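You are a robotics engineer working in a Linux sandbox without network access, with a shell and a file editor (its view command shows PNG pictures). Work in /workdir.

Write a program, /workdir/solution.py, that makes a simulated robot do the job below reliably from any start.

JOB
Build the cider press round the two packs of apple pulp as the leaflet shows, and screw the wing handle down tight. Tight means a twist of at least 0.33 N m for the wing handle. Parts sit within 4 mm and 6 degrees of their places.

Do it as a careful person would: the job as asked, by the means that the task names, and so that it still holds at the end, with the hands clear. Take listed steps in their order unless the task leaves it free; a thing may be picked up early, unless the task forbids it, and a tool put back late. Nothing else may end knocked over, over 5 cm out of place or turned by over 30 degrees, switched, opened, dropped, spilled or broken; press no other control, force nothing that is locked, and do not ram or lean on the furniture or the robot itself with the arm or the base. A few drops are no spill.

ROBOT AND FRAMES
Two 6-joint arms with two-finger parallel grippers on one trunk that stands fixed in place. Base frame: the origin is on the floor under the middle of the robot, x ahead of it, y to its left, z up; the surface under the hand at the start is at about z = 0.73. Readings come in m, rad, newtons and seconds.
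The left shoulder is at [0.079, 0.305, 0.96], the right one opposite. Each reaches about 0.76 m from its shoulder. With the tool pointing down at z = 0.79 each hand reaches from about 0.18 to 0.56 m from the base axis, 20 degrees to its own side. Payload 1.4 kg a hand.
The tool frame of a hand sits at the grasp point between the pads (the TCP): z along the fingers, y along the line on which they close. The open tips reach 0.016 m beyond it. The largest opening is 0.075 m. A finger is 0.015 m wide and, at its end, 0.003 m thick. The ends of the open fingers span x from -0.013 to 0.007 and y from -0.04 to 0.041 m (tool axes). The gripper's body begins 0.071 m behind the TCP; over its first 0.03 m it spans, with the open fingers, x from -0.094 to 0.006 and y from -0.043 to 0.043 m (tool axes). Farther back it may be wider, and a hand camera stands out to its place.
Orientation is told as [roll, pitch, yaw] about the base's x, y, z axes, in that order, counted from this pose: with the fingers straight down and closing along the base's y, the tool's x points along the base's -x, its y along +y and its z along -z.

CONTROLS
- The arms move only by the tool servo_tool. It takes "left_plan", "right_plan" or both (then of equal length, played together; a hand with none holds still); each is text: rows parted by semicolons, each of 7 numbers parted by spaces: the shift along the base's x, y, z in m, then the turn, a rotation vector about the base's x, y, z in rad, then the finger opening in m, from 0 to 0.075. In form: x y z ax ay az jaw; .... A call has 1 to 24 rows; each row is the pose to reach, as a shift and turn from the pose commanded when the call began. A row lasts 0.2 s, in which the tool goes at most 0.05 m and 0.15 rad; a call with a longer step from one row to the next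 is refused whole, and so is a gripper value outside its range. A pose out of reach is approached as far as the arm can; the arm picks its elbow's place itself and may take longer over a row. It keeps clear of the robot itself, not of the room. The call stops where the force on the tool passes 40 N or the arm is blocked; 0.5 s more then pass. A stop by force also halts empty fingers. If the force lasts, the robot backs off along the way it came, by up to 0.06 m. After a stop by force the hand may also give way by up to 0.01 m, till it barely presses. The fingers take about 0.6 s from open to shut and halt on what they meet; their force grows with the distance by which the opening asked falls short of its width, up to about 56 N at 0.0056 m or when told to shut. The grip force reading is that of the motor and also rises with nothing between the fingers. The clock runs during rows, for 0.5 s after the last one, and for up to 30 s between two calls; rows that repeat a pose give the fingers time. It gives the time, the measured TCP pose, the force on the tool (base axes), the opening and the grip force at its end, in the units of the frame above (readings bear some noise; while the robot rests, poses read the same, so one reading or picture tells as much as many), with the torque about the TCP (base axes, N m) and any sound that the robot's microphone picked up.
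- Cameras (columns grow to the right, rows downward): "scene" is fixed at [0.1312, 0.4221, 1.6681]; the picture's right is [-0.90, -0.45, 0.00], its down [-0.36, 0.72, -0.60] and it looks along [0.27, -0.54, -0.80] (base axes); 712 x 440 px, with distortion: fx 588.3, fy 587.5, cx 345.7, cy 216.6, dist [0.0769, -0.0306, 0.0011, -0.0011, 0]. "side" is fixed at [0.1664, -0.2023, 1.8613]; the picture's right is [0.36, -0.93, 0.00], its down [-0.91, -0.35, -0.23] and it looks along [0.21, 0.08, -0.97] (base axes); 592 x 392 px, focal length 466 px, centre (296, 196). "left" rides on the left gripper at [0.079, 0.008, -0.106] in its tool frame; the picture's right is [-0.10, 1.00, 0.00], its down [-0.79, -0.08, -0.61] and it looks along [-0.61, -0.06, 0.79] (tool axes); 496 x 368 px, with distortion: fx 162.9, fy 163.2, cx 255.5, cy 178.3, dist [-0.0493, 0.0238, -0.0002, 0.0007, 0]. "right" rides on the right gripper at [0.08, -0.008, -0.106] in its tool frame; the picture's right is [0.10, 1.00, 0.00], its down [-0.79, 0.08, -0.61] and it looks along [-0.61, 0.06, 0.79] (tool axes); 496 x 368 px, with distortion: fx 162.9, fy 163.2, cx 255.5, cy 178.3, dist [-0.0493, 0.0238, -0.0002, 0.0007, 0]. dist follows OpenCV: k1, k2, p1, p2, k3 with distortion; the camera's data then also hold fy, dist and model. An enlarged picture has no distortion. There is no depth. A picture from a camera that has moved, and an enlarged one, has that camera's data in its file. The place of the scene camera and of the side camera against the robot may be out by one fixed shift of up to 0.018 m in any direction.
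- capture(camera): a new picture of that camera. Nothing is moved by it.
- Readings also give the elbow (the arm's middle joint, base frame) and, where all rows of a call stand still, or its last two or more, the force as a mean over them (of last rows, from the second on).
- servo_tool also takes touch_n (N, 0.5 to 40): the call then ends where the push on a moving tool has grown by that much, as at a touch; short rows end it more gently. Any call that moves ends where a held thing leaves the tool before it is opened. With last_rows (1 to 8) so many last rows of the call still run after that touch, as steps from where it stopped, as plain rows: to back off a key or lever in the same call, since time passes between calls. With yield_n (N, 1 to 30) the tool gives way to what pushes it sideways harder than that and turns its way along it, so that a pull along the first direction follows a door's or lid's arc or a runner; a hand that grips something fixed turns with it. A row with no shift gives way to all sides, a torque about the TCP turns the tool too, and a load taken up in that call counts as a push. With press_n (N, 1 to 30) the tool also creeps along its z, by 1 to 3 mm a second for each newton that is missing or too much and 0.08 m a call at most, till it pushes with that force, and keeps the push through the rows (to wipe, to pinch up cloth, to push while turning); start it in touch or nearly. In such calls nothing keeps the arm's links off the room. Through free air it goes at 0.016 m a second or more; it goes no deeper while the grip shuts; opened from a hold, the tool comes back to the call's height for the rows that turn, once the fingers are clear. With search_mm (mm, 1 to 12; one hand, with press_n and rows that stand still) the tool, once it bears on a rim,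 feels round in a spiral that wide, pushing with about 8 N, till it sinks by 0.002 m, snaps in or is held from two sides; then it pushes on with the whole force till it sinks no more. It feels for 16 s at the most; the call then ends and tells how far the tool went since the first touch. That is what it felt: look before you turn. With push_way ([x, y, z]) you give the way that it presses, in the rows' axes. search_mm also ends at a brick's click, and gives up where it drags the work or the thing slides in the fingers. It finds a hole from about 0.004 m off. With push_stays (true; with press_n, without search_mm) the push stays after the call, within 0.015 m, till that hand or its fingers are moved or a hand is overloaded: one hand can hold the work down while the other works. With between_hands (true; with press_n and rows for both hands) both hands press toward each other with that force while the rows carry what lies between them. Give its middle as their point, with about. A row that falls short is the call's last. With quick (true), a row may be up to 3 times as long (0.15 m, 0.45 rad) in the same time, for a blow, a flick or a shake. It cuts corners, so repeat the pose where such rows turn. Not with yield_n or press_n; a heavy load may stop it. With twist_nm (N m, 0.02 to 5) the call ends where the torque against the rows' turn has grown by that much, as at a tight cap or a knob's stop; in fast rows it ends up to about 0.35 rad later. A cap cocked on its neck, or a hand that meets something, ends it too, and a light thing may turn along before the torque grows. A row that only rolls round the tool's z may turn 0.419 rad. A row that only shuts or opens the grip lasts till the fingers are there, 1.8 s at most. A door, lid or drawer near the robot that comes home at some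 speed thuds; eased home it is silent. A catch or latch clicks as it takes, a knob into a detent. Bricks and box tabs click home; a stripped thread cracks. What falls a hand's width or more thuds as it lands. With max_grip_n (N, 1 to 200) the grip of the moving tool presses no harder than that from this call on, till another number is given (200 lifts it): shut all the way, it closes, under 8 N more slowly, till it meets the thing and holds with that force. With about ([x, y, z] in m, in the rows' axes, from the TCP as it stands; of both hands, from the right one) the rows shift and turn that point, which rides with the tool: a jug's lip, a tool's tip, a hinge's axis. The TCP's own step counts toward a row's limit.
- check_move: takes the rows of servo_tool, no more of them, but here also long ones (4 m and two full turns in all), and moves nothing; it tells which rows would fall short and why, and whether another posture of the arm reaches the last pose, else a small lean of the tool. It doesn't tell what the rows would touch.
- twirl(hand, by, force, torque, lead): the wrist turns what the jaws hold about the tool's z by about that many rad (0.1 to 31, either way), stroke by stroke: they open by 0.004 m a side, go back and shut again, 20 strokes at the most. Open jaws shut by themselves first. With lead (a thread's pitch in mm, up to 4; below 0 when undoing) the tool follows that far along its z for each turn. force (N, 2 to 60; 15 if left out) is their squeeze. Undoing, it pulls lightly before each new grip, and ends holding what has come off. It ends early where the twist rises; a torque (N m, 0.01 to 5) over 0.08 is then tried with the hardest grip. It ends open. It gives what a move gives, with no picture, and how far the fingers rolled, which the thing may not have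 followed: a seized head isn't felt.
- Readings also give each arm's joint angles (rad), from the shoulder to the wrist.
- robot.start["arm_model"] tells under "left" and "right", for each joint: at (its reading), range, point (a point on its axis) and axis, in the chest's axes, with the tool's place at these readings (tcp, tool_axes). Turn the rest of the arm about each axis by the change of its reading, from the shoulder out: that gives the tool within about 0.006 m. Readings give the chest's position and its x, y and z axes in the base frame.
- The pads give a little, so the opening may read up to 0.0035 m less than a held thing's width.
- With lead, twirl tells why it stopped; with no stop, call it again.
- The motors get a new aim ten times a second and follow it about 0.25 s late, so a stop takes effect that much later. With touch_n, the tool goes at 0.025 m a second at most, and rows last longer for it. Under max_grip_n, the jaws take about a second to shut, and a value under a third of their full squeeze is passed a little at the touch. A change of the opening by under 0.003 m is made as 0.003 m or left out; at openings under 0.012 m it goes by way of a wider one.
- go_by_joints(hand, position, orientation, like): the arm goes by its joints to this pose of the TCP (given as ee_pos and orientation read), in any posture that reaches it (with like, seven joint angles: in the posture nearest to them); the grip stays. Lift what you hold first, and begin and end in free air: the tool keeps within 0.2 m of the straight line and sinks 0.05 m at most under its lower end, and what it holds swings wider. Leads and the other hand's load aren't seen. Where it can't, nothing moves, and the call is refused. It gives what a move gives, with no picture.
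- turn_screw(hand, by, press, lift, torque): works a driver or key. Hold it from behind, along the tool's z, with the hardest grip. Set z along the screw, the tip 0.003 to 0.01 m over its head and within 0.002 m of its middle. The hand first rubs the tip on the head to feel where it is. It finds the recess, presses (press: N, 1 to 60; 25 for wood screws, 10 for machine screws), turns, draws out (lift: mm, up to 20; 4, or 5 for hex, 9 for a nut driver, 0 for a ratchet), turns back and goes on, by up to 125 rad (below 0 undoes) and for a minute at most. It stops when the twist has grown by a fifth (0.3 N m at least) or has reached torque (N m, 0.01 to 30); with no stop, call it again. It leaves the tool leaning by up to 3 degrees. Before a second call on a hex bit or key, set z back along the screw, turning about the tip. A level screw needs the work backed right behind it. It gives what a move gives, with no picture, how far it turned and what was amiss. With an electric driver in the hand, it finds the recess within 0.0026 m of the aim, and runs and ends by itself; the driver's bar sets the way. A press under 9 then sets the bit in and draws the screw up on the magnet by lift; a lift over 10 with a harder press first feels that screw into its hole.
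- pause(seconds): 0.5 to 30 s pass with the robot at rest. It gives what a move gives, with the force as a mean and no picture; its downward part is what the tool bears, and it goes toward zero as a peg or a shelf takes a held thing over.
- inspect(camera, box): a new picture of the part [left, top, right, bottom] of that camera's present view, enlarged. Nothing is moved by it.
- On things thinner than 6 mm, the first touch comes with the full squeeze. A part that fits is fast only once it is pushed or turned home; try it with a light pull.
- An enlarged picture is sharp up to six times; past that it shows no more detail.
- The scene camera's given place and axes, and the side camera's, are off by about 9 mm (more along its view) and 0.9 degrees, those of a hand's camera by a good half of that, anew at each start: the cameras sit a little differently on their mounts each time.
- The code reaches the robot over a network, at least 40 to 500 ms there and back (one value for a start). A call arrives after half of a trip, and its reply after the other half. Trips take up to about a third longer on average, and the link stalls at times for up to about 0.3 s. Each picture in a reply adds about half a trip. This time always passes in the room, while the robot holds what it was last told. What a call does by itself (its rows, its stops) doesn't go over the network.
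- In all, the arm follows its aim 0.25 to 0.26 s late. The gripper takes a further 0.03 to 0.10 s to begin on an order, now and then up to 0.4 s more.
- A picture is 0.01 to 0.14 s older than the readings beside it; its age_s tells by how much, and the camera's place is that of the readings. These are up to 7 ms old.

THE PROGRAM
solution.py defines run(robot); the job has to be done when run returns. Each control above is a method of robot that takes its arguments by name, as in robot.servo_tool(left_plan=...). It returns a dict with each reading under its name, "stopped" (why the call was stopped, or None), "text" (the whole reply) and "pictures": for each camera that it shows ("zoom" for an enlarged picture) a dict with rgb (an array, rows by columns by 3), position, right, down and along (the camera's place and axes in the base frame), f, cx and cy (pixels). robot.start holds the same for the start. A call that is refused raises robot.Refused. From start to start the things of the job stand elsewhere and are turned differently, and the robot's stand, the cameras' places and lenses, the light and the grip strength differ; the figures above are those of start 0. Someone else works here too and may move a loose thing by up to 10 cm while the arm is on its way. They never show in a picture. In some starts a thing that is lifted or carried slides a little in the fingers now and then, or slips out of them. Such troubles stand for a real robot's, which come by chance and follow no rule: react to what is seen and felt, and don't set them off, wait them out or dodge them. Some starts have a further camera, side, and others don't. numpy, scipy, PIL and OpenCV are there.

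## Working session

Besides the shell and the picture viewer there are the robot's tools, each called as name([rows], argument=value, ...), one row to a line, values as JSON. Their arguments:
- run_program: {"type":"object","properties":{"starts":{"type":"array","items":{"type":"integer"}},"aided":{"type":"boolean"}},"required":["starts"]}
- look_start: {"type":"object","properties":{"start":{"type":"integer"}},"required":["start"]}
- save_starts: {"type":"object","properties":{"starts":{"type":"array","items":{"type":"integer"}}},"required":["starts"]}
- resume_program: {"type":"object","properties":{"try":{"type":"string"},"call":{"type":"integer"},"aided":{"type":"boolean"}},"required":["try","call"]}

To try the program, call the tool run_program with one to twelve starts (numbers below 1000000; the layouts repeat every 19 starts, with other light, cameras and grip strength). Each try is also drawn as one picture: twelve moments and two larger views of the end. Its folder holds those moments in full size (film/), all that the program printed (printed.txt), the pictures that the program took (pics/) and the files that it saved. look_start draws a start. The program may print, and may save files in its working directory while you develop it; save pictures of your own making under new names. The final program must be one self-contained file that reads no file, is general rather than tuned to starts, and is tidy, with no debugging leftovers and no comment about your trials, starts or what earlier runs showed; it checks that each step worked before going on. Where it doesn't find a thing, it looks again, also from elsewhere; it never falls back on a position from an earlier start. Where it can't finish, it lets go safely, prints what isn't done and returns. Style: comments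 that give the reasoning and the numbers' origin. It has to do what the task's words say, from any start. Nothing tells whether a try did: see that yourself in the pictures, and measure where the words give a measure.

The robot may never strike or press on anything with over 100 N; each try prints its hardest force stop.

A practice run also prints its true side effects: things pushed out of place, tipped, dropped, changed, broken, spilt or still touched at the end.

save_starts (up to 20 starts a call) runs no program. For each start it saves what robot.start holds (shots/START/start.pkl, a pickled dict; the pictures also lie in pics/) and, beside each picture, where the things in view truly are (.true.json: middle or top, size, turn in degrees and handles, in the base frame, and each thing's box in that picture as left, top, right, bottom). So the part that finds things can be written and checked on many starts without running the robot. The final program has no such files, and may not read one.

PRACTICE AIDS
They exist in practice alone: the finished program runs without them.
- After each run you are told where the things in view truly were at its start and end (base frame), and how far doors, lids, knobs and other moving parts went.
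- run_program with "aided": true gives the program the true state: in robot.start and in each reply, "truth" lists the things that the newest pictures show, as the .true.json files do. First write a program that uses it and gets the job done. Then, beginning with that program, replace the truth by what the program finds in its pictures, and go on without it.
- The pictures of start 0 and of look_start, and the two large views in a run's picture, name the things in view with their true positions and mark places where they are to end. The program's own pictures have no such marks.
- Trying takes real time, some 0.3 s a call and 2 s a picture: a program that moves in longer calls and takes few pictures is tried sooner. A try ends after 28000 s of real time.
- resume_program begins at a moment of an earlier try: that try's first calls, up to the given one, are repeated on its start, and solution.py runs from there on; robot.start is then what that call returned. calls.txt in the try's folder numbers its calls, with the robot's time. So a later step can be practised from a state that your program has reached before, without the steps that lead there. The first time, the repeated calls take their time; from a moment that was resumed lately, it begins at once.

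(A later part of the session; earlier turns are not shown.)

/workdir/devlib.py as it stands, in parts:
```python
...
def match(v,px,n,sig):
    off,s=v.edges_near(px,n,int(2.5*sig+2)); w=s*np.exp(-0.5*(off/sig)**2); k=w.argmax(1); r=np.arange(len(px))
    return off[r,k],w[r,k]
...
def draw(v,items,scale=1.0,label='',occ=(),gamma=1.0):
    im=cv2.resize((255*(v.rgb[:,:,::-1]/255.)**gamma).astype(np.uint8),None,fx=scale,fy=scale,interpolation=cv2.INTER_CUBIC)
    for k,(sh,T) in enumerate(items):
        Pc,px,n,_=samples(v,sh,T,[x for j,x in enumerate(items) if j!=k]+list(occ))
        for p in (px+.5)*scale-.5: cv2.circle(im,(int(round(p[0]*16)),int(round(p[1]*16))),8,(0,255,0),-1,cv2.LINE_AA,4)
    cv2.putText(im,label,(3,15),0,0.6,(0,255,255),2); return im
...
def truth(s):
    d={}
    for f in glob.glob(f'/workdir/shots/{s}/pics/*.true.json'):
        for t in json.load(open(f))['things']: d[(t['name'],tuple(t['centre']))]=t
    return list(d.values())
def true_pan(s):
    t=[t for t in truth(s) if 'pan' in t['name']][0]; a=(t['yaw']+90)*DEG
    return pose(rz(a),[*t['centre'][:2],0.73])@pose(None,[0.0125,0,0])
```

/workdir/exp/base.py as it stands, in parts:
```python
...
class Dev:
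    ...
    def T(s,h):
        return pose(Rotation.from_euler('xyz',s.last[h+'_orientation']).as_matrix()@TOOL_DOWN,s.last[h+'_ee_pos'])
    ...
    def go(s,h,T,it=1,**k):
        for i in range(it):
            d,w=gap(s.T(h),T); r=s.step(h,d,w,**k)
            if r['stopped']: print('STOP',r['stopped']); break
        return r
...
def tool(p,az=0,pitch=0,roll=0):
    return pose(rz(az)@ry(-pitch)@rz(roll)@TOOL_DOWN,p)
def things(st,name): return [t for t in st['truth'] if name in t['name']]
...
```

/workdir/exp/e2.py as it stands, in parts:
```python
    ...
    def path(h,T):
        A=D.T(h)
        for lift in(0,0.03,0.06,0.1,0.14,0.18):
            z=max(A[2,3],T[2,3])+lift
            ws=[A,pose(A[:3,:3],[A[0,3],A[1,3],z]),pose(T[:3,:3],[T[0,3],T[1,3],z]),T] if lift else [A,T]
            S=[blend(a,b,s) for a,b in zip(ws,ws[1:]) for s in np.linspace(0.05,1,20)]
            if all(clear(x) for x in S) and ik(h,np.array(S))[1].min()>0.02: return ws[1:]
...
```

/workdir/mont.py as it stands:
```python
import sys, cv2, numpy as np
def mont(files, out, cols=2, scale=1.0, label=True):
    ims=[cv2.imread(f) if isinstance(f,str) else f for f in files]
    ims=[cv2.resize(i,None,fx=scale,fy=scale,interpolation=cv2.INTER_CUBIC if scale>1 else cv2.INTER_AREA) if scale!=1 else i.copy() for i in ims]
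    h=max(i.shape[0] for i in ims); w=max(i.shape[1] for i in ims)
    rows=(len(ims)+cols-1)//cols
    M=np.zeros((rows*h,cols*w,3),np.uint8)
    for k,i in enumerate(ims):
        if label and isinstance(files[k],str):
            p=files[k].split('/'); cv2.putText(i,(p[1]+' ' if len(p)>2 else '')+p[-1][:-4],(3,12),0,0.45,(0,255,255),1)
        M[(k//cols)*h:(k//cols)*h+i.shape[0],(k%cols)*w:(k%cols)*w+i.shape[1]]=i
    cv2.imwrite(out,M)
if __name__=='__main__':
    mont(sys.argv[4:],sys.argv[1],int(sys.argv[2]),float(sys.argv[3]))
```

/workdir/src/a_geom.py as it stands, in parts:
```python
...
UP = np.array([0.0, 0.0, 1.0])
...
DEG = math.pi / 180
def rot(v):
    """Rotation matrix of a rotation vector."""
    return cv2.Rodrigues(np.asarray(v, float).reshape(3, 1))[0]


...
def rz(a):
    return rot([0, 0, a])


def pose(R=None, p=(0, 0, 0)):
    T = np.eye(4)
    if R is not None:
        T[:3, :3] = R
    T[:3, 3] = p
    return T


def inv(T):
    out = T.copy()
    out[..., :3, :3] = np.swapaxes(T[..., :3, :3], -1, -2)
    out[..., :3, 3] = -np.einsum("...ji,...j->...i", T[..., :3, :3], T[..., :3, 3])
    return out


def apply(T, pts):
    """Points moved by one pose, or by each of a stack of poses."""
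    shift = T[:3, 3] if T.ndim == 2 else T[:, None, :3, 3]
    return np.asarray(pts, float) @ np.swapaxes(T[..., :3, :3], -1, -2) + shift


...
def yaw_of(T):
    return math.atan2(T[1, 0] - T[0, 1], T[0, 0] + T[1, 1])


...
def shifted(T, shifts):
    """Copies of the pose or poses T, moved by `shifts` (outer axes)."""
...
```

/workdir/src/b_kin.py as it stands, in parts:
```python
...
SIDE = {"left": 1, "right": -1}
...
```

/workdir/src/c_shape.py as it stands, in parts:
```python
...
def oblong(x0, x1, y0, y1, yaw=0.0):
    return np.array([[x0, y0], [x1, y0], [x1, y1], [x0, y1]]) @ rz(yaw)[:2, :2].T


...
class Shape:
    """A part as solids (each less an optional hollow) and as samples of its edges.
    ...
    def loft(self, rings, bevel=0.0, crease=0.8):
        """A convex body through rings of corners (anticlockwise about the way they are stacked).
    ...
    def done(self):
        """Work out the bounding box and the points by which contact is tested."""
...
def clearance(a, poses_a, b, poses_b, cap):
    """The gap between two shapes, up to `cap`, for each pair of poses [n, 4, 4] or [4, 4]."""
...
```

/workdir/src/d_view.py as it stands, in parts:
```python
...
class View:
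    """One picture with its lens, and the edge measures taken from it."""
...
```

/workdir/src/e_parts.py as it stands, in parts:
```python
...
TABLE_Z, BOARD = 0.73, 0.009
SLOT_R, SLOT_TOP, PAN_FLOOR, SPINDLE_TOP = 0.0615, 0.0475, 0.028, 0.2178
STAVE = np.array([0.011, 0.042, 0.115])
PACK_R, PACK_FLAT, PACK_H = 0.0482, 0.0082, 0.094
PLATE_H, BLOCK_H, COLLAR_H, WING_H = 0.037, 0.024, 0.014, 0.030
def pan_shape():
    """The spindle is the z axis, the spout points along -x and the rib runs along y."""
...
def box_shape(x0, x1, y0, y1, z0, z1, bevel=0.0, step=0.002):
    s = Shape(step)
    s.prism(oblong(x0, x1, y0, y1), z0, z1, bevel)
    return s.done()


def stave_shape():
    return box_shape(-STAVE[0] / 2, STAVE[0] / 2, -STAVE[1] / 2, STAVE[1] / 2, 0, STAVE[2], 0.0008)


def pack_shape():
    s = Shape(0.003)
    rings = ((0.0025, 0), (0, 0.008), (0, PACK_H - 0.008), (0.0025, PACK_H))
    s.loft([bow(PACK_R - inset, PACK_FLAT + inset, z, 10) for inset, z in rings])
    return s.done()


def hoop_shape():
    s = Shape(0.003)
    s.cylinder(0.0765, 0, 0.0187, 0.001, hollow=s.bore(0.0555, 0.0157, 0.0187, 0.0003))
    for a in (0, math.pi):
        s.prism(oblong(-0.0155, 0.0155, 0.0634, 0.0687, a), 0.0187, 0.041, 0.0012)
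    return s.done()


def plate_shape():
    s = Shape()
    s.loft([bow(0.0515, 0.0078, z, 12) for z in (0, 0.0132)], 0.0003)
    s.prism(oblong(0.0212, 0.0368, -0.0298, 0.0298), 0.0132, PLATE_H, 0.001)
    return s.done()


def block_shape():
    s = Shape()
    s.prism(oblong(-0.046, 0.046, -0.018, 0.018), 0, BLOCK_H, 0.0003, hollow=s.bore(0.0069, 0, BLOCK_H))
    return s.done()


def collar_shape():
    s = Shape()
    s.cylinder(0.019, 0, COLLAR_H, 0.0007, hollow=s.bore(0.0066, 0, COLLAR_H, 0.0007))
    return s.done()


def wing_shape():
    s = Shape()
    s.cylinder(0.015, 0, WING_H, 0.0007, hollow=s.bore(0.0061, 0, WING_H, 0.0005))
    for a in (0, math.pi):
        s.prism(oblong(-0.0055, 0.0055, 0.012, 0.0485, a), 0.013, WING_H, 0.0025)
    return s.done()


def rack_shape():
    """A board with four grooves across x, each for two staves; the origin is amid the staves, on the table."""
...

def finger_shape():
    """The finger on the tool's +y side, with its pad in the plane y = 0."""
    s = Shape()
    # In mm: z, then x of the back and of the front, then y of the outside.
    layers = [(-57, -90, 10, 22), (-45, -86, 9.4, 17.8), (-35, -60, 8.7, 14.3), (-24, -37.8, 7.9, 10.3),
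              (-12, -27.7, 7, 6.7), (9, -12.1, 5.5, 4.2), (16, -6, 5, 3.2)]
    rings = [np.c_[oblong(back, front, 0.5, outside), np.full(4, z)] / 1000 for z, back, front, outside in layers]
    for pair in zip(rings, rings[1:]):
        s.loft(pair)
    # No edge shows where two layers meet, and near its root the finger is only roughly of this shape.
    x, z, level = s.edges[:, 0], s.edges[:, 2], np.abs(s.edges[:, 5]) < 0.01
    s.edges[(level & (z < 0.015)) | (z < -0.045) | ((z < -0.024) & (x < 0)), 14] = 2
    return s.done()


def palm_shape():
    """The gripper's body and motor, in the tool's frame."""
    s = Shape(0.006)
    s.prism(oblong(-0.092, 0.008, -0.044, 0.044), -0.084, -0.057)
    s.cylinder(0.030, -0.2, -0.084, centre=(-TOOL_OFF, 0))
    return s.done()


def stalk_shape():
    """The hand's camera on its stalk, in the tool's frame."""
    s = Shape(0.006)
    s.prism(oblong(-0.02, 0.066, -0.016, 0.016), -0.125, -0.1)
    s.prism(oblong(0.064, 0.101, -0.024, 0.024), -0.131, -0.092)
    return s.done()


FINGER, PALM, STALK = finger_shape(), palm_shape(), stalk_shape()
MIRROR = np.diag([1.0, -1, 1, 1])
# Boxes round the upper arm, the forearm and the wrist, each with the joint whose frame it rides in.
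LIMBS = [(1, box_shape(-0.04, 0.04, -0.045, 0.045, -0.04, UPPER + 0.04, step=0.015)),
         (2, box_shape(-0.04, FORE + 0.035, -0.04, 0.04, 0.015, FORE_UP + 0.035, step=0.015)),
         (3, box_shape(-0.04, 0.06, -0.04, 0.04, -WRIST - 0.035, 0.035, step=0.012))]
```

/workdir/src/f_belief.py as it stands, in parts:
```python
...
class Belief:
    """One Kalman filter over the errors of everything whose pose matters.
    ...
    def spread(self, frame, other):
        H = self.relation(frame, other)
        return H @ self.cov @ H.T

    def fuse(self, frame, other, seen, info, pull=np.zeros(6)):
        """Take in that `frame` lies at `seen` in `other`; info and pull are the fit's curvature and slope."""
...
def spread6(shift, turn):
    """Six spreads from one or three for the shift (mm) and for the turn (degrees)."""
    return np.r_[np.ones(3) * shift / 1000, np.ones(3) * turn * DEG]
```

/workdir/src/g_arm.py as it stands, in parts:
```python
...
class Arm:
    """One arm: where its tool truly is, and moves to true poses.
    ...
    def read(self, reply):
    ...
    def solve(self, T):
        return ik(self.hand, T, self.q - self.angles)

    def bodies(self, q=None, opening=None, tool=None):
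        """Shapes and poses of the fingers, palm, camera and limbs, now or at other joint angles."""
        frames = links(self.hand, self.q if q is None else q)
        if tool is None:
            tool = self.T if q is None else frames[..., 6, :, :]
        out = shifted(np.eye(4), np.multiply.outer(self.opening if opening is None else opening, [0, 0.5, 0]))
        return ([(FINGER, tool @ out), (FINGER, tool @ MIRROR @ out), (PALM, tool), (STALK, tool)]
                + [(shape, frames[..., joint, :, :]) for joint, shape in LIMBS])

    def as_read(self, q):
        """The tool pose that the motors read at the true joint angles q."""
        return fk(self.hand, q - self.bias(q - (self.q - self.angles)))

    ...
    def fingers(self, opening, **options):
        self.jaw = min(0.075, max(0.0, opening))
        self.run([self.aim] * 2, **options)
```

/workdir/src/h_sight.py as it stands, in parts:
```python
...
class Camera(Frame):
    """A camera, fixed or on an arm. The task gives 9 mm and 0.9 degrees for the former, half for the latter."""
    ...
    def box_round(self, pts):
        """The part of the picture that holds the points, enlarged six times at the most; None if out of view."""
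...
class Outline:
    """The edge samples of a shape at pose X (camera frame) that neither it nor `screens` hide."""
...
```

```bash
cd /workdir; python3 - <<'E'
s=open('src/e_parts.py').read()
a=s.index('def finger_shape'); b=s.index('def palm_shape')
s=s[:a]+'''def finger_shape(sides, opening=0.0):
    """The fingers on the given sides (+1, -1) of the tool's y axis."""
    s = Shape()
    # In mm: z, then x of the back and of the front, then the thickness.
    layers = [(-57, -90, 10, 22), (-45, -86, 9.4, 17.8), (-35, -60, 8.7, 14.3), (-24, -37.8, 7.9, 10.3),
              (-12, -27.7, 7, 6.7), (9, -12.1, 5.5, 4.2), (16, -6, 5, 3.2)]
    for side in sides:
        rings = [np.c_[oblong(back, front, *sorted(side * (np.array([0.5, thick]) + 500 * opening))), [z] * 4] / 1000
                 for z, back, front, thick in layers]
        for pair in zip(rings, rings[1:]):
            s.loft(pair)
    # No edge shows where two layers meet, and near its root the finger is only roughly of this shape.
    x, z, level = s.edges[:, 0], s.edges[:, 2], np.abs(s.edges[:, 5]) < 0.01
    s.edges[(level & (z < 0.015)) | (z < -0.045) | ((z < -0.024) & (x < 0)), 14] = 2
    return s.done()


'''+s[b:]
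s=s.replace('''FINGER, PALM, STALK = finger_shape(), palm_shape(), stalk_shape()
MIRROR = np.diag([1.0, -1, 1, 1])''','''FINGERS, PALM, STALK = {side: finger_shape([side]) for side in (1, -1)}, palm_shape(), stalk_shape()''')
s+='''

def hand_bodies(tool, opening):
    """Shapes and poses of the two fingers, the palm and the camera."""
    across = tool[..., :3, 1] * np.asarray(opening)[..., None] / 2
    return [(FINGERS[side], shifted(tool, side * across)) for side in FINGERS] + [(PALM, tool), (STALK, tool)]


def pinches(points, axis, width, cost=0.0, step=7.5):
    """Grips at `points` that close along the level `axis`, coming from every direction round it."""
    grips = []
    for point in np.array(points, float).reshape(-1, 3) / 1000:
        for angle in np.arange(-180, 180, step) * DEG:
            along = rot(np.multiply(axis, angle)) @ -UP
            # The middle of a pad's flat end lies 6 mm beyond the TCP.
            grips.append((pose(np.c_[np.cross(axis, along), axis, along], point - 0.006 * along), width / 1000, cost))
    return grips


class Kind:
    """A sort of part: its shape, the turns that leave it looking the same, and the ways to hold it.

    `rough` is how closely its outline follows the model.
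    """

    def __init__(self, name, shape, symmetry=1, grips=(), rough=0.0003):
        self.name, self.shape, self.rough = name, shape, rough
        self.turns = np.array([pose(rz(2 * math.pi * k / symmetry)) for k in range(symmetry)])
        if grips:
            tools, widths, costs = map(np.array, zip(*grips))
            gaps = [clearance(body, poses, shape, np.eye(4), 0.003) for body, poses in hand_bodies(tools, widths + 0.006)]
            free = np.min(gaps, 0) > 0.0015
            self.tools, self.widths, self.costs = tools[free], widths[free], costs[free]


def part_kinds():
    """Points are in mm in the part's frame; a grip costs more the less firmly it holds."""
    x, y = np.eye(3)[:2]
    stave, pack, hoop, plate, block, collar, wing = ([] for _ in range(7))
    for z, cost in ((111, 1.0), (106, 0.4), (98, 0.1), (85, 0.1), (65, 0.2), (48, 0.3)):
        stave += pinches([0, 0, z], y, 42, cost + 0.3) + pinches([0, 0, z], x, 11, cost)
        stave += pinches([[0, -12, z], [0, 12, z]], x, 11, cost + 0.3, 15)
    hoop += pinches([0, 66, 32], y, 5.3) + pinches([0, 66, 32], -y, 5.3)
    for sign in (1, -1):
        for off, width, cost in ((0, 40, 0), (10, 39.7, 0.1), (17, 38.5, 0.4), (23, 37, 1.0)):
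            for side in {off, -off}:
                pack += pinches([[8.2 + width / 2, side, z] for z in (84, 74, 55)], sign * x, width, cost)
        for a in np.arange(-60, 61, 20) * DEG:
            hoop += pinches(rz(a) @ [66, 0, 13], sign * rz(a) @ x, 21, 0.8, 15)
        for off, cost in ((0, 0), (11, 0.2), (21, 0.5)):
            plate += pinches([[29, side, 28] for side in {off, -off}], sign * x, 15.6, cost)
        plate += pinches([29, 0, 28], sign * y, 59.6, 0.2)
    for off, cost in ((0, 0), (14, 0.2), (28, 0.6)):
        block += pinches([[side, 0, 15] for side in {off, -off}], y, 36, cost)
    for z, cost in ((10, 0), (12, 0.2), (14, 0.6)):
        collar += pinches([0, 0, z], y, 38, cost)
    wing += pinches([0, 0, 16], x, 30) + pinches([0, 0, 22], x, 30, 0.2)
    wing += pinches([[0, 30, 22], [0, -30, 22]], x, 11, 0.5)
    return {kind.name: kind for kind in (
        Kind("pan", pan_shape()), Kind("rack", rack_shape(), rough=0.0006),
        Kind("stave", stave_shape(), 2, stave), Kind("pack", pack_shape(), 1, pack, 0.0015),
        Kind("hoop", hoop_shape(), 2, hoop), Kind("plate", plate_shape(), 1, plate),
        Kind("block", block_shape(), 2, block), Kind("collar", collar_shape(), 24, collar),
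        Kind("wing", wing_shape(), 2, wing))}


'''
open('src/e_parts.py','w').write(s)
s=open('src/g_arm.py').read()
a=s.index('        out = shifted(np.eye(4)'); b=s.index('    def as_read')
s=s[:a]+'''        return (hand_bodies(tool, self.opening if opening is None else opening)
                + [(shape, frames[..., joint, :, :]) for joint, shape in LIMBS])

'''+s[b:]
open('src/g_arm.py','w').write(s)
E
cat > src/i_cell.py <<'E'
# ------------------------------------------------------------- the workplace
class Thing(Frame):
    def __init__(self, belief, kind, parent, local, spread):
        super().__init__(belief, parent, local, spread)
        self.kind, self.shape, self.name = kind, kind.shape, kind.name
        self.fitted = False


class Cell:
    """The robot, its cameras and the things before it, as far as they are known."""

    def __init__(self, robot):
        self.robot, self.belief, self.kinds = robot, Belief(), part_kinds()
        self.arms = {hand: Arm(robot, self.belief, hand) for hand in SIDE}
        self.cameras = {name: Camera(self.belief, name, picture, self.arms.get(name))
                        for name, picture in robot.start["pictures"].items()}
        self.things, self.pan = [], None
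        # The table, and the plate and post of the robot's own stand.
        self.fixtures = [(box_shape(0.2, 1.2, -1.2, 1.2, 0.6, TABLE_Z, step=0.5), np.eye(4)),
                         (box_shape(-0.2, 0.16, -0.42, 0.42, 0.6, 0.9, step=0.02), np.eye(4)),
                         (box_shape(-0.08, 0.06, -0.05, 0.05, 0.9, 1.7, step=0.03), np.eye(4))]

    def add(self, kind, parent, local, spread):
        self.things.append(Thing(self.belief, self.kinds[kind], parent, local, spread))
        return self.things[-1]

    def other(self, arm):
        return next(a for a in self.arms.values() if a is not arm)

    def screens(self, camera, but=None):
        """All that may hide something from a camera, in the camera's frame."""
        bodies = [(t.shape, t.T) for t in self.things if t is not but]
        for arm in self.arms.values():
            own = arm is camera.parent
            bodies += [body for body in arm.bodies() if not (own and body[0] is STALK)]
        to_camera = inv(camera.T)
        return [(shape, to_camera @ T) for shape, T in bodies + self.fixtures[1:3]]

    def picture(self, camera, box=None):
        reply = self.robot.inspect(camera=camera.name, box=box) if box else self.robot.capture(camera=camera.name)
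        return View(next(iter(reply["pictures"].values())))

    def track(self, view, camera, thing):
        """Fit a thing to a picture and take the result in. Returns the fit, or None if too little is in view."""
        X = inv(camera.T) @ thing.T
        outline = Outline(view, thing.shape, X, self.screens(camera, thing))
        if outline.share.sum() < 3:
            return None
        prior = self.belief.spread(thing, camera) + np.diag(spread6(0.3, 0.1) ** 2)
        fit = match(view, outline, X, prior, thing.kind.rough)
        fit.good = fit.quality > 0.4 and fit.surprise < 40
        if fit.good:
            self.take_in(fit, thing, camera)
        return fit

    def take_in(self, fit, frame, camera):
        # However many edges agree, lens and model leave about 0.1 mm and 0.05 degrees.
        soften = np.linalg.inv(np.eye(6) + fit.info @ np.diag(spread6(0.1, 0.05) ** 2))
        self.belief.fuse(frame, camera, fit.pose, soften @ fit.info, soften @ fit.pull)

    def look(self, camera, things, pts=None):
        """Take a picture round `pts` (or round the things) and track the things in turn."""
        box = camera.box_round(np.vstack([apply(t.T, t.shape.points) for t in things]) if pts is None else pts)
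        if box is None:
            return {}
        view = self.picture(camera, box)
        fits = {thing: self.track(view, camera, thing) for thing in things}
        return {thing: fit for thing, fit in fits.items() if fit}

    def find_fingers(self, arm):
        """A hand's camera sits some millimetres off its given place: measure that on the fingers."""
        camera, jaws = self.cameras[arm.hand], finger_shape([1, -1], arm.opening)
        view = self.picture(camera, camera.box_round(apply(arm.T, jaws.edges[jaws.edges[:, 14] < 2, :3])))
        X = inv(camera.T) @ arm.T
        prior = self.belief.spread(arm, camera) + np.diag(spread6(0.3, 0.1) ** 2)
        fit = match(view, Outline(view, jaws, X), X, prior, 0.0004)
        if fit.quality > 0.45:
            self.take_in(fit, arm, camera)
        return fit.quality > 0.45

    def obstacles(self, arm=None, skip=()):
        """What `arm` must keep clear of; with no arm, all that stays where it is."""
        bodies = [(t.shape, t.T) for t in self.things if t not in skip and not isinstance(t.parent, Arm)]
        if arm:
            other = self.other(arm)
            bodies += other.bodies() + ([(other.held.shape, other.held.T)] if other.held else [])
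        return bodies + self.fixtures


def room(bodies, obstacles, cap=0.012):
    """For each pose of the moving bodies, the least gap to the obstacles, up to `cap`.

    The palm, the camera and the limbs are known less well than the fingers, and count as that much larger.
    """
    boxes = np.array([apply(T, shape.corners) for shape, T in obstacles])
    lows, highs = boxes.min(1), boxes.max(1)
    gaps = np.full(len(bodies[0][1]), cap)
    for shape, poses in bodies:
        extra = MARGINS.get(shape, 0.0)
        box = apply(poses, shape.corners)
        near = ((box.min(1)[:, None] < highs + cap + extra) & (box.max(1)[:, None] > lows - cap - extra)).all(2)
        for k in np.nonzero(near.any(0))[0]:
            rows = np.nonzero(near[:, k] & (gaps > 0))[0]
            if len(rows):
                gaps[rows] = np.minimum(gaps[rows], clearance(shape, poses[rows], *obstacles[k], cap + extra) - extra)
    return gaps


MARGINS = {PALM: 0.002, STALK: 0.003, **{shape: 0.006 for _, shape in LIMBS}}


E
cat > src/j_plan.py <<'E'
# ------------------------------------------------------------------ planning
class Seat:
    """Where a part belongs, as a pose in the pan's frame.

    `entry` is the height over that pose at which the part meets what guides it,
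    and `drops` are the heights from which it may be let go.
    """

    def __init__(self, kind, local, entry, drops):
        self.kind, self.local, self.entry, self.drops = kind, local, entry, drops


def seats():
    """The leaflet's steps 2 to 8. Heights follow from stacking the parts on the pan's floor."""
    def at(z, yaw=0.0, out=0.0):
        return pose(rz(yaw), rz(yaw) @ [out, 0, z])
    walls, plates = SLOT_TOP - PAN_FLOOR, PAN_FLOOR + PACK_H
    block = plates + PLATE_H
    collar = block + BLOCK_H
    wing = collar + COLLAR_H
    hoop = PAN_FLOOR + STAVE[2] - 0.0157
    return ([Seat("pack", at(PAN_FLOOR, a), walls, [0.001, 0.005]) for a in (0, math.pi)]
            + [Seat("stave", at(PAN_FLOOR, a * DEG, SLOT_R), walls, [0.001, 0.005, 0.009])
               for a in (22.5, -22.5, -67.5, 67.5, -112.5, 112.5, -157.5, 157.5)]
            + [Seat("hoop", at(hoop), 0.0157, [0.001, 0.005])]
            + [Seat("plate", at(plates, a), hoop + 0.0187 - plates, [0.001, 0.006, 0.012]) for a in (0, math.pi)]
            + [Seat("block", at(block), SPINDLE_TOP - block, [0.001, 0.008, 0.016]),
               Seat("collar", at(collar), SPINDLE_TOP - collar, [0.001, 0.008, 0.016]),
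               Seat("wing", at(SPINDLE_TOP - 0.003), 0.003, [0.0])])


def shortfall(arm, stages, obstacles):
    """The cost, for each candidate, of passing through `stages`; infinite where it can't.

    A stage is the tool's poses, the fingers' openings and the shape and poses of
    a load, or None. Poses near a joint's limit or near an obstacle cost more.
    """
    solved = [arm.solve(tools) for tools, _, _ in stages]
    reserve = np.min([r for _, r in solved], 0)
    gaps = np.where(reserve > 0.04, 0.008, 0.0)
    for (tools, openings, load), (q, _) in zip(stages, solved):
        rows = np.nonzero(gaps > 0.0008)[0]
        if len(rows):
            bodies = arm.bodies(q[rows], openings[rows], tools[rows]) + ([(load[0], load[1][rows])] if load else [])
            gaps[rows] = np.minimum(gaps[rows], room(bodies, obstacles, 0.008))
    cost = 1.5 * np.maximum(1 - reserve / 0.35, 0) ** 2 + 1.5 * (1 - gaps / 0.008) ** 2
    return np.where(gaps > 0.0008, cost, np.inf)


def ways_off(tools):
    """The shifts by which open fingers may come and go: along themselves, or from above."""
    return [-0.05 * tools[..., :3, 2], np.broadcast_to(0.045 * UP, tools[..., :3, 2].shape)]


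class Choice:
    """For each grip, the cheapest of the ways that were offered."""

    def __init__(self, n):
        self.cost, self.ways = np.full(n, np.inf), [None] * n

    def offer(self, rows, costs, way):
        for k in np.nonzero(costs < self.cost[rows])[0]:
            self.cost[rows[k]], self.ways[rows[k]] = costs[k], way(k)


def pickups(cell, arm, thing, rows):
    """How the grips `rows` of a thing could be taken where it is: (grip in its frame, opening, way off)."""
    kind, choice = thing.kind, Choice(len(thing.kind.tools))
    obstacles = cell.obstacles(skip=[thing])
    for turn in kind.turns:
        for spare, extra in ((0.024, 0), (0.012, 0.3), (0.007, 0.8)):
            for way in (0, 1):
                todo = rows[choice.cost[rows] > extra + 0.2 * way]
                grips = turn @ kind.tools[todo]
                tools, openings = thing.T @ grips, np.minimum(kind.widths[todo] + spare, 0.075)
                off = ways_off(tools)[way]
                stages = [(shifted(tools, s * off), openings, None) for s in (0, 0.3, 0.6, 1)]
                stages.append((shifted(tools, 0.04 * UP), kind.widths[todo], None))
                costs = shortfall(arm, stages, obstacles) + extra + 0.2 * way
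                for stage in stages[1:4]:
                    good = np.nonzero(np.isfinite(costs))[0]
                    if len(good):
                        gaps = room(hand_bodies(stage[0][good], openings[good]), [(thing.shape, thing.T)], 0.002)
                        costs[good[gaps < 0.001]] = np.inf
                choice.offer(todo, costs, lambda k: (grips[k], openings[k], off[k]))
    return choice


def placings(cell, arm, thing, seat, grips, widths):
    """How a thing held by each of `grips` could be seated: (its pose in the pan, drop, opening, way off)."""
    choice, obstacles = Choice(len(grips)), cell.obstacles(skip=[thing])
    for turn in thing.kind.turns:
        goal = cell.pan.T @ seat.local @ turn
        above = shifted(goal @ grips, (seat.entry + 0.008) * UP)
        rows = np.nonzero(np.isfinite(shortfall(arm, [(above, widths, None)], obstacles)))[0]
        for drop in seat.drops:
            for spare, extra in ((0.016, 0), (0.009, 0.2), (0.005, 0.6)):
                for way in (0, 1):
                    extras = extra + 0.2 * way + 60 * drop
                    todo = rows[choice.cost[rows] > extras]
                    tools, openings = shifted(goal @ grips[todo], drop * UP), np.minimum(widths[todo] + spare, 0.075)
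                    off = ways_off(tools)[way]
                    stages = [(shifted(tools, s * off), openings, None) for s in (0, 0.3, 0.6, 1)]
                    stages += [(shifted(tools, seat.entry / 2 * UP), widths[todo], None), (above[todo], widths[todo], None)]
                    costs = shortfall(arm, stages, obstacles) + extras
                    for stage in stages[1:4]:
                        good = np.nonzero(np.isfinite(costs))[0]
                        if len(good):
                            gaps = room(hand_bodies(stage[0][good], openings[good]), [(thing.shape, goal)], 0.002)
                            costs[good[gaps < 0.0005]] = np.inf
                    choice.offer(todo, costs, lambda k: (seat.local @ turn, drop, openings[k], off[k]))
    return choice


E
cat > /tmp/feas.py <<'E'
import sys; sys.path.insert(0,'/workdir')
from devlib import *
import time
class R: pass
def cell_of(s):
    r=R(); r.start=pickle.load(open(f'/workdir/shots/{s}/start.pkl','rb')); c=Cell(r)
    c.pan=c.add('pan',None,true_pan(s),spread6(1,1)); sp=spread6(1,1); st=[]
    names={'oak stave':'stave','pack of apple pulp':'pack','half round plate':'plate','basket hoop':'hoop','bridge block':'block','thrust collar':'collar'}
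    for t in truth(s):
        k=names.get(t['name'])
        if not k: continue
        if t['tilt']>40: continue
        off={'pack':0.0282,'plate':0.0295}.get(k,0)
        c.add(k,None,pose(rz((t['yaw']+90)*DEG),[*t['centre'][:2],0.739])@pose(None,[-off,0,0]),sp)
        if k=='stave': st.append(c.things[-1].T)
    c.add('rack',None,pose(st[0][:3,:3],[*np.mean([T[:2,3] for T in st],0),0.73]),sp)
    return c
def desc(arm,T):
    z=T[:3,2]; return '%s t%d az%d'%(arm.hand[0],math.degrees(math.acos(-z[2])),math.degrees(math.atan2(z[1],z[0])))
if __name__=='__main__':
  for s in map(int,sys.argv[1:]):
    t0=time.time(); c=cell_of(s); print('==',s,np.round(c.pan.T[:2,3],2),{k:len(getattr(v,'tools',[])) for k,v in c.kinds.items()} if s==2 else '')
    for seat in seats():
        cands=[t for t in c.things if t.name==seat.kind and not t.fitted]
        if not cands: 
            th=c.add(seat.kind,None,pose(None,[0.35,-0.45,0.739]),spread6(1,1))
        else: th=min(cands,key=lambda t:t.T[0,3]+0.1*t.T[1,3])
        k=th.kind; out=[]
        for arm in c.arms.values():
            pl=placings(c,arm,th,seat,k.tools,k.widths); pk=pickups(c,arm,th,np.arange(len(k.tools)))
            tot=pl.cost+pk.cost+k.costs; i=tot.argmin(); j=(pl.cost+k.costs).argmin()
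            out.append('%s: direct %.1f pick %.1f place %.1f'%(arm.hand[0],tot[i],(pk.cost+k.costs).min(),(pl.cost+k.costs).min())+(' [w%d z%d drop%d %s]'%(k.widths[i]*1000,k.tools[i][2,3]*1000,pl.ways[i][1]*1000,desc(arm,c.pan.T@pl.ways[i][0]@k.tools[i])) if np.isfinite(tot[i]) else ''))
        print(seat.kind,round(yaw_of(seat.local)/DEG),' | '.join(out),'%.0fs'%(time.time()-t0))
        th.local=c.pan.T@seat.local; th.fitted=True
E
python3 /tmp/feas.py 2
```

```text
== 2 [ 0.51 -0.13] {'pan': 0, 'rack': 0, 'stave': 681, 'pack': 1126, 'hoop': 38, 'plate': 239, 'block': 219, 'collar': 144, 'wing': 147}
pack 0 l: direct 3.7 pick 0.4 place 2.4 [w37 z58 drop1 l t59 az-95] | r: direct inf pick 0.8 place inf 4s
pack 180 l: direct inf pick 0.7 place inf | r: direct inf pick inf place inf 5s
stave 23 l: direct inf pick 0.9 place 3.2 | r: direct inf pick 2.1 place inf 6s
stave -23 l: direct inf pick 0.4 place inf | r: direct inf pick 1.2 place inf 6s
stave -68 l: direct inf pick 1.9 place inf | r: direct 3.0 pick 1.3 place 1.2 [w11 z109 drop1 r t59 az17] 11s
stave 68 l: direct inf pick 1.1 place inf | r: direct inf pick 1.8 place inf 12s
stave -112 l: direct inf pick 2.7 place inf | r: direct inf pick 1.4 place 1.1 17s
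stave 112 l: direct inf pick 1.0 place inf | r: direct inf pick inf place 1.3 21s
stave -158 l: direct inf pick inf place inf | r: direct inf pick inf place inf 22s
stave 158 l: direct inf pick inf place inf | r: direct inf pick inf place 1.1 26s
hoop 0 l: direct inf pick inf place inf | r: direct inf pick inf place 0.2 27s
plate 0 l: direct inf pick inf place inf | r: direct inf pick 2.0 place 1.7 27s
plate 180 l: direct inf pick inf place inf | r: direct inf pick inf place 1.1 28s
block 0 l: direct inf pick inf place inf | r: direct inf pick 1.6 place 0.4 30s
collar 0 l: direct inf pick inf place 1.6 | r: direct 2.3 pick 1.4 place 0.1 [w38 z16 drop1 r t37 az24] 34s
wing 0 l: direct inf pick inf place inf | r: direct inf pick 1.6 place inf 34s
```

```bash
cd /workdir; sed -i 's/(1, box_shape(-0.04, 0.04, -0.045, 0.045, -0.04, UPPER + 0.04, step=0.015))/(1, box_shape(-0.035, 0.035, -0.045, 0.045, 0.04, UPPER + 0.04, step=0.015))/' src/e_parts.py; python3 /tmp/feas.py 2; cat > /tmp/ov.py <<'E'
exec(open('/tmp/feas.py').read().split("if __name__")[0])
ims=[]
for s,cam in ((2,'side'),(15,'side'),(0,'scene'),(5,'scene')):
    c=cell_of(s); C=c.cameras[cam]; to=inv(C.T)
    items=[(sh,to@T) for a in c.arms.values() for sh,T in a.bodies()]+[(sh,to@T) for sh,T in c.fixtures[1:]]
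    ims.append(draw(C.lens,items,800/C.lens.width,gamma=0.7))
mont(ims,'/tmp/a.png',2)
E
python3 /tmp/ov.py
```

```text
== 2 [ 0.51 -0.13] {'pan': 0, 'rack': 0, 'stave': 681, 'pack': 1126, 'hoop': 38, 'plate': 239, 'block': 219, 'collar': 144, 'wing': 147}
pack 0 l: direct 1.2 pick 0.0 place 1.1 [w37 z86 drop1 l t67 az-95] | r: direct 1.1 pick 0.0 place 1.0 [w37 z89 drop1 r t29 az85] 7s
pack 180 l: direct 1.9 pick 0.0 place 1.6 [w37 z87 drop1 l t59 az-95] | r: direct inf pick inf place 1.2 14s
stave 23 l: direct 1.0 pick 0.1 place 0.6 [w11 z109 drop5 l t59 az-72] | r: direct inf pick 0.1 place 1.3 18s
stave -23 l: direct inf pick 0.1 place inf | r: direct 0.7 pick 0.4 place 0.6 [w11 z108 drop5 r t67 az62] 23s
stave -68 l: direct inf pick 0.1 place inf | r: direct 0.6 pick 0.1 place 0.6 [w11 z107 drop1 r t75 az17] 29s
stave 68 l: direct 1.0 pick 0.1 place 0.6 [w11 z110 drop5 l t45 az-27] | r: direct 2.1 pick 1.5 place 0.6 [w11 z107 drop1 r t75 az-27] 41s
stave -112 l: direct 1.2 pick 0.3 place 0.6 [w11 z109 drop5 l t60 az-27] | r: direct 2.5 pick 0.6 place 0.6 [w11 z111 drop1 r t82 az-27] 51s
stave 112 l: direct 2.0 pick 0.4 place 0.6 [w11 z109 drop5 l t52 az17] | r: direct inf pick inf place 0.6 67s
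stave -158 l: direct inf pick 0.4 place 0.7 | r: direct inf pick inf place 0.8 84s
stave 158 l: direct inf pick 0.4 place inf | r: direct inf pick inf place 0.8 90s
hoop 0 l: direct inf pick inf place 0.1 | r: direct 0.1 pick 0.0 place 0.1 [w5 z36 drop1 r t37 az-4] 91s
plate 0 l: direct inf pick inf place 1.2 | r: direct 1.7 pick 0.0 place 1.2 [w15 z33 drop12 r t22 az85] 94s
plate 180 l: direct inf pick inf place 0.9 | r: direct 1.9 pick 0.0 place 0.9 [w15 z34 drop12 r t0 az0] 99s
block 0 l: direct inf pick inf place 0.1 | r: direct 0.1 pick 0.0 place 0.1 [w36 z19 drop1 r t45 az-5] 100s
collar 0 l: direct inf pick inf place 0.1 | r: direct 0.1 pick 0.0 place 0.1 [w38 z14 drop1 r t45 az-5] 107s
wing 0 l: direct inf pick inf place 0.0 | r: direct 0.2 pick 0.0 place 0.0 [w30 z20 drop0 r t37 az85] 107s
```

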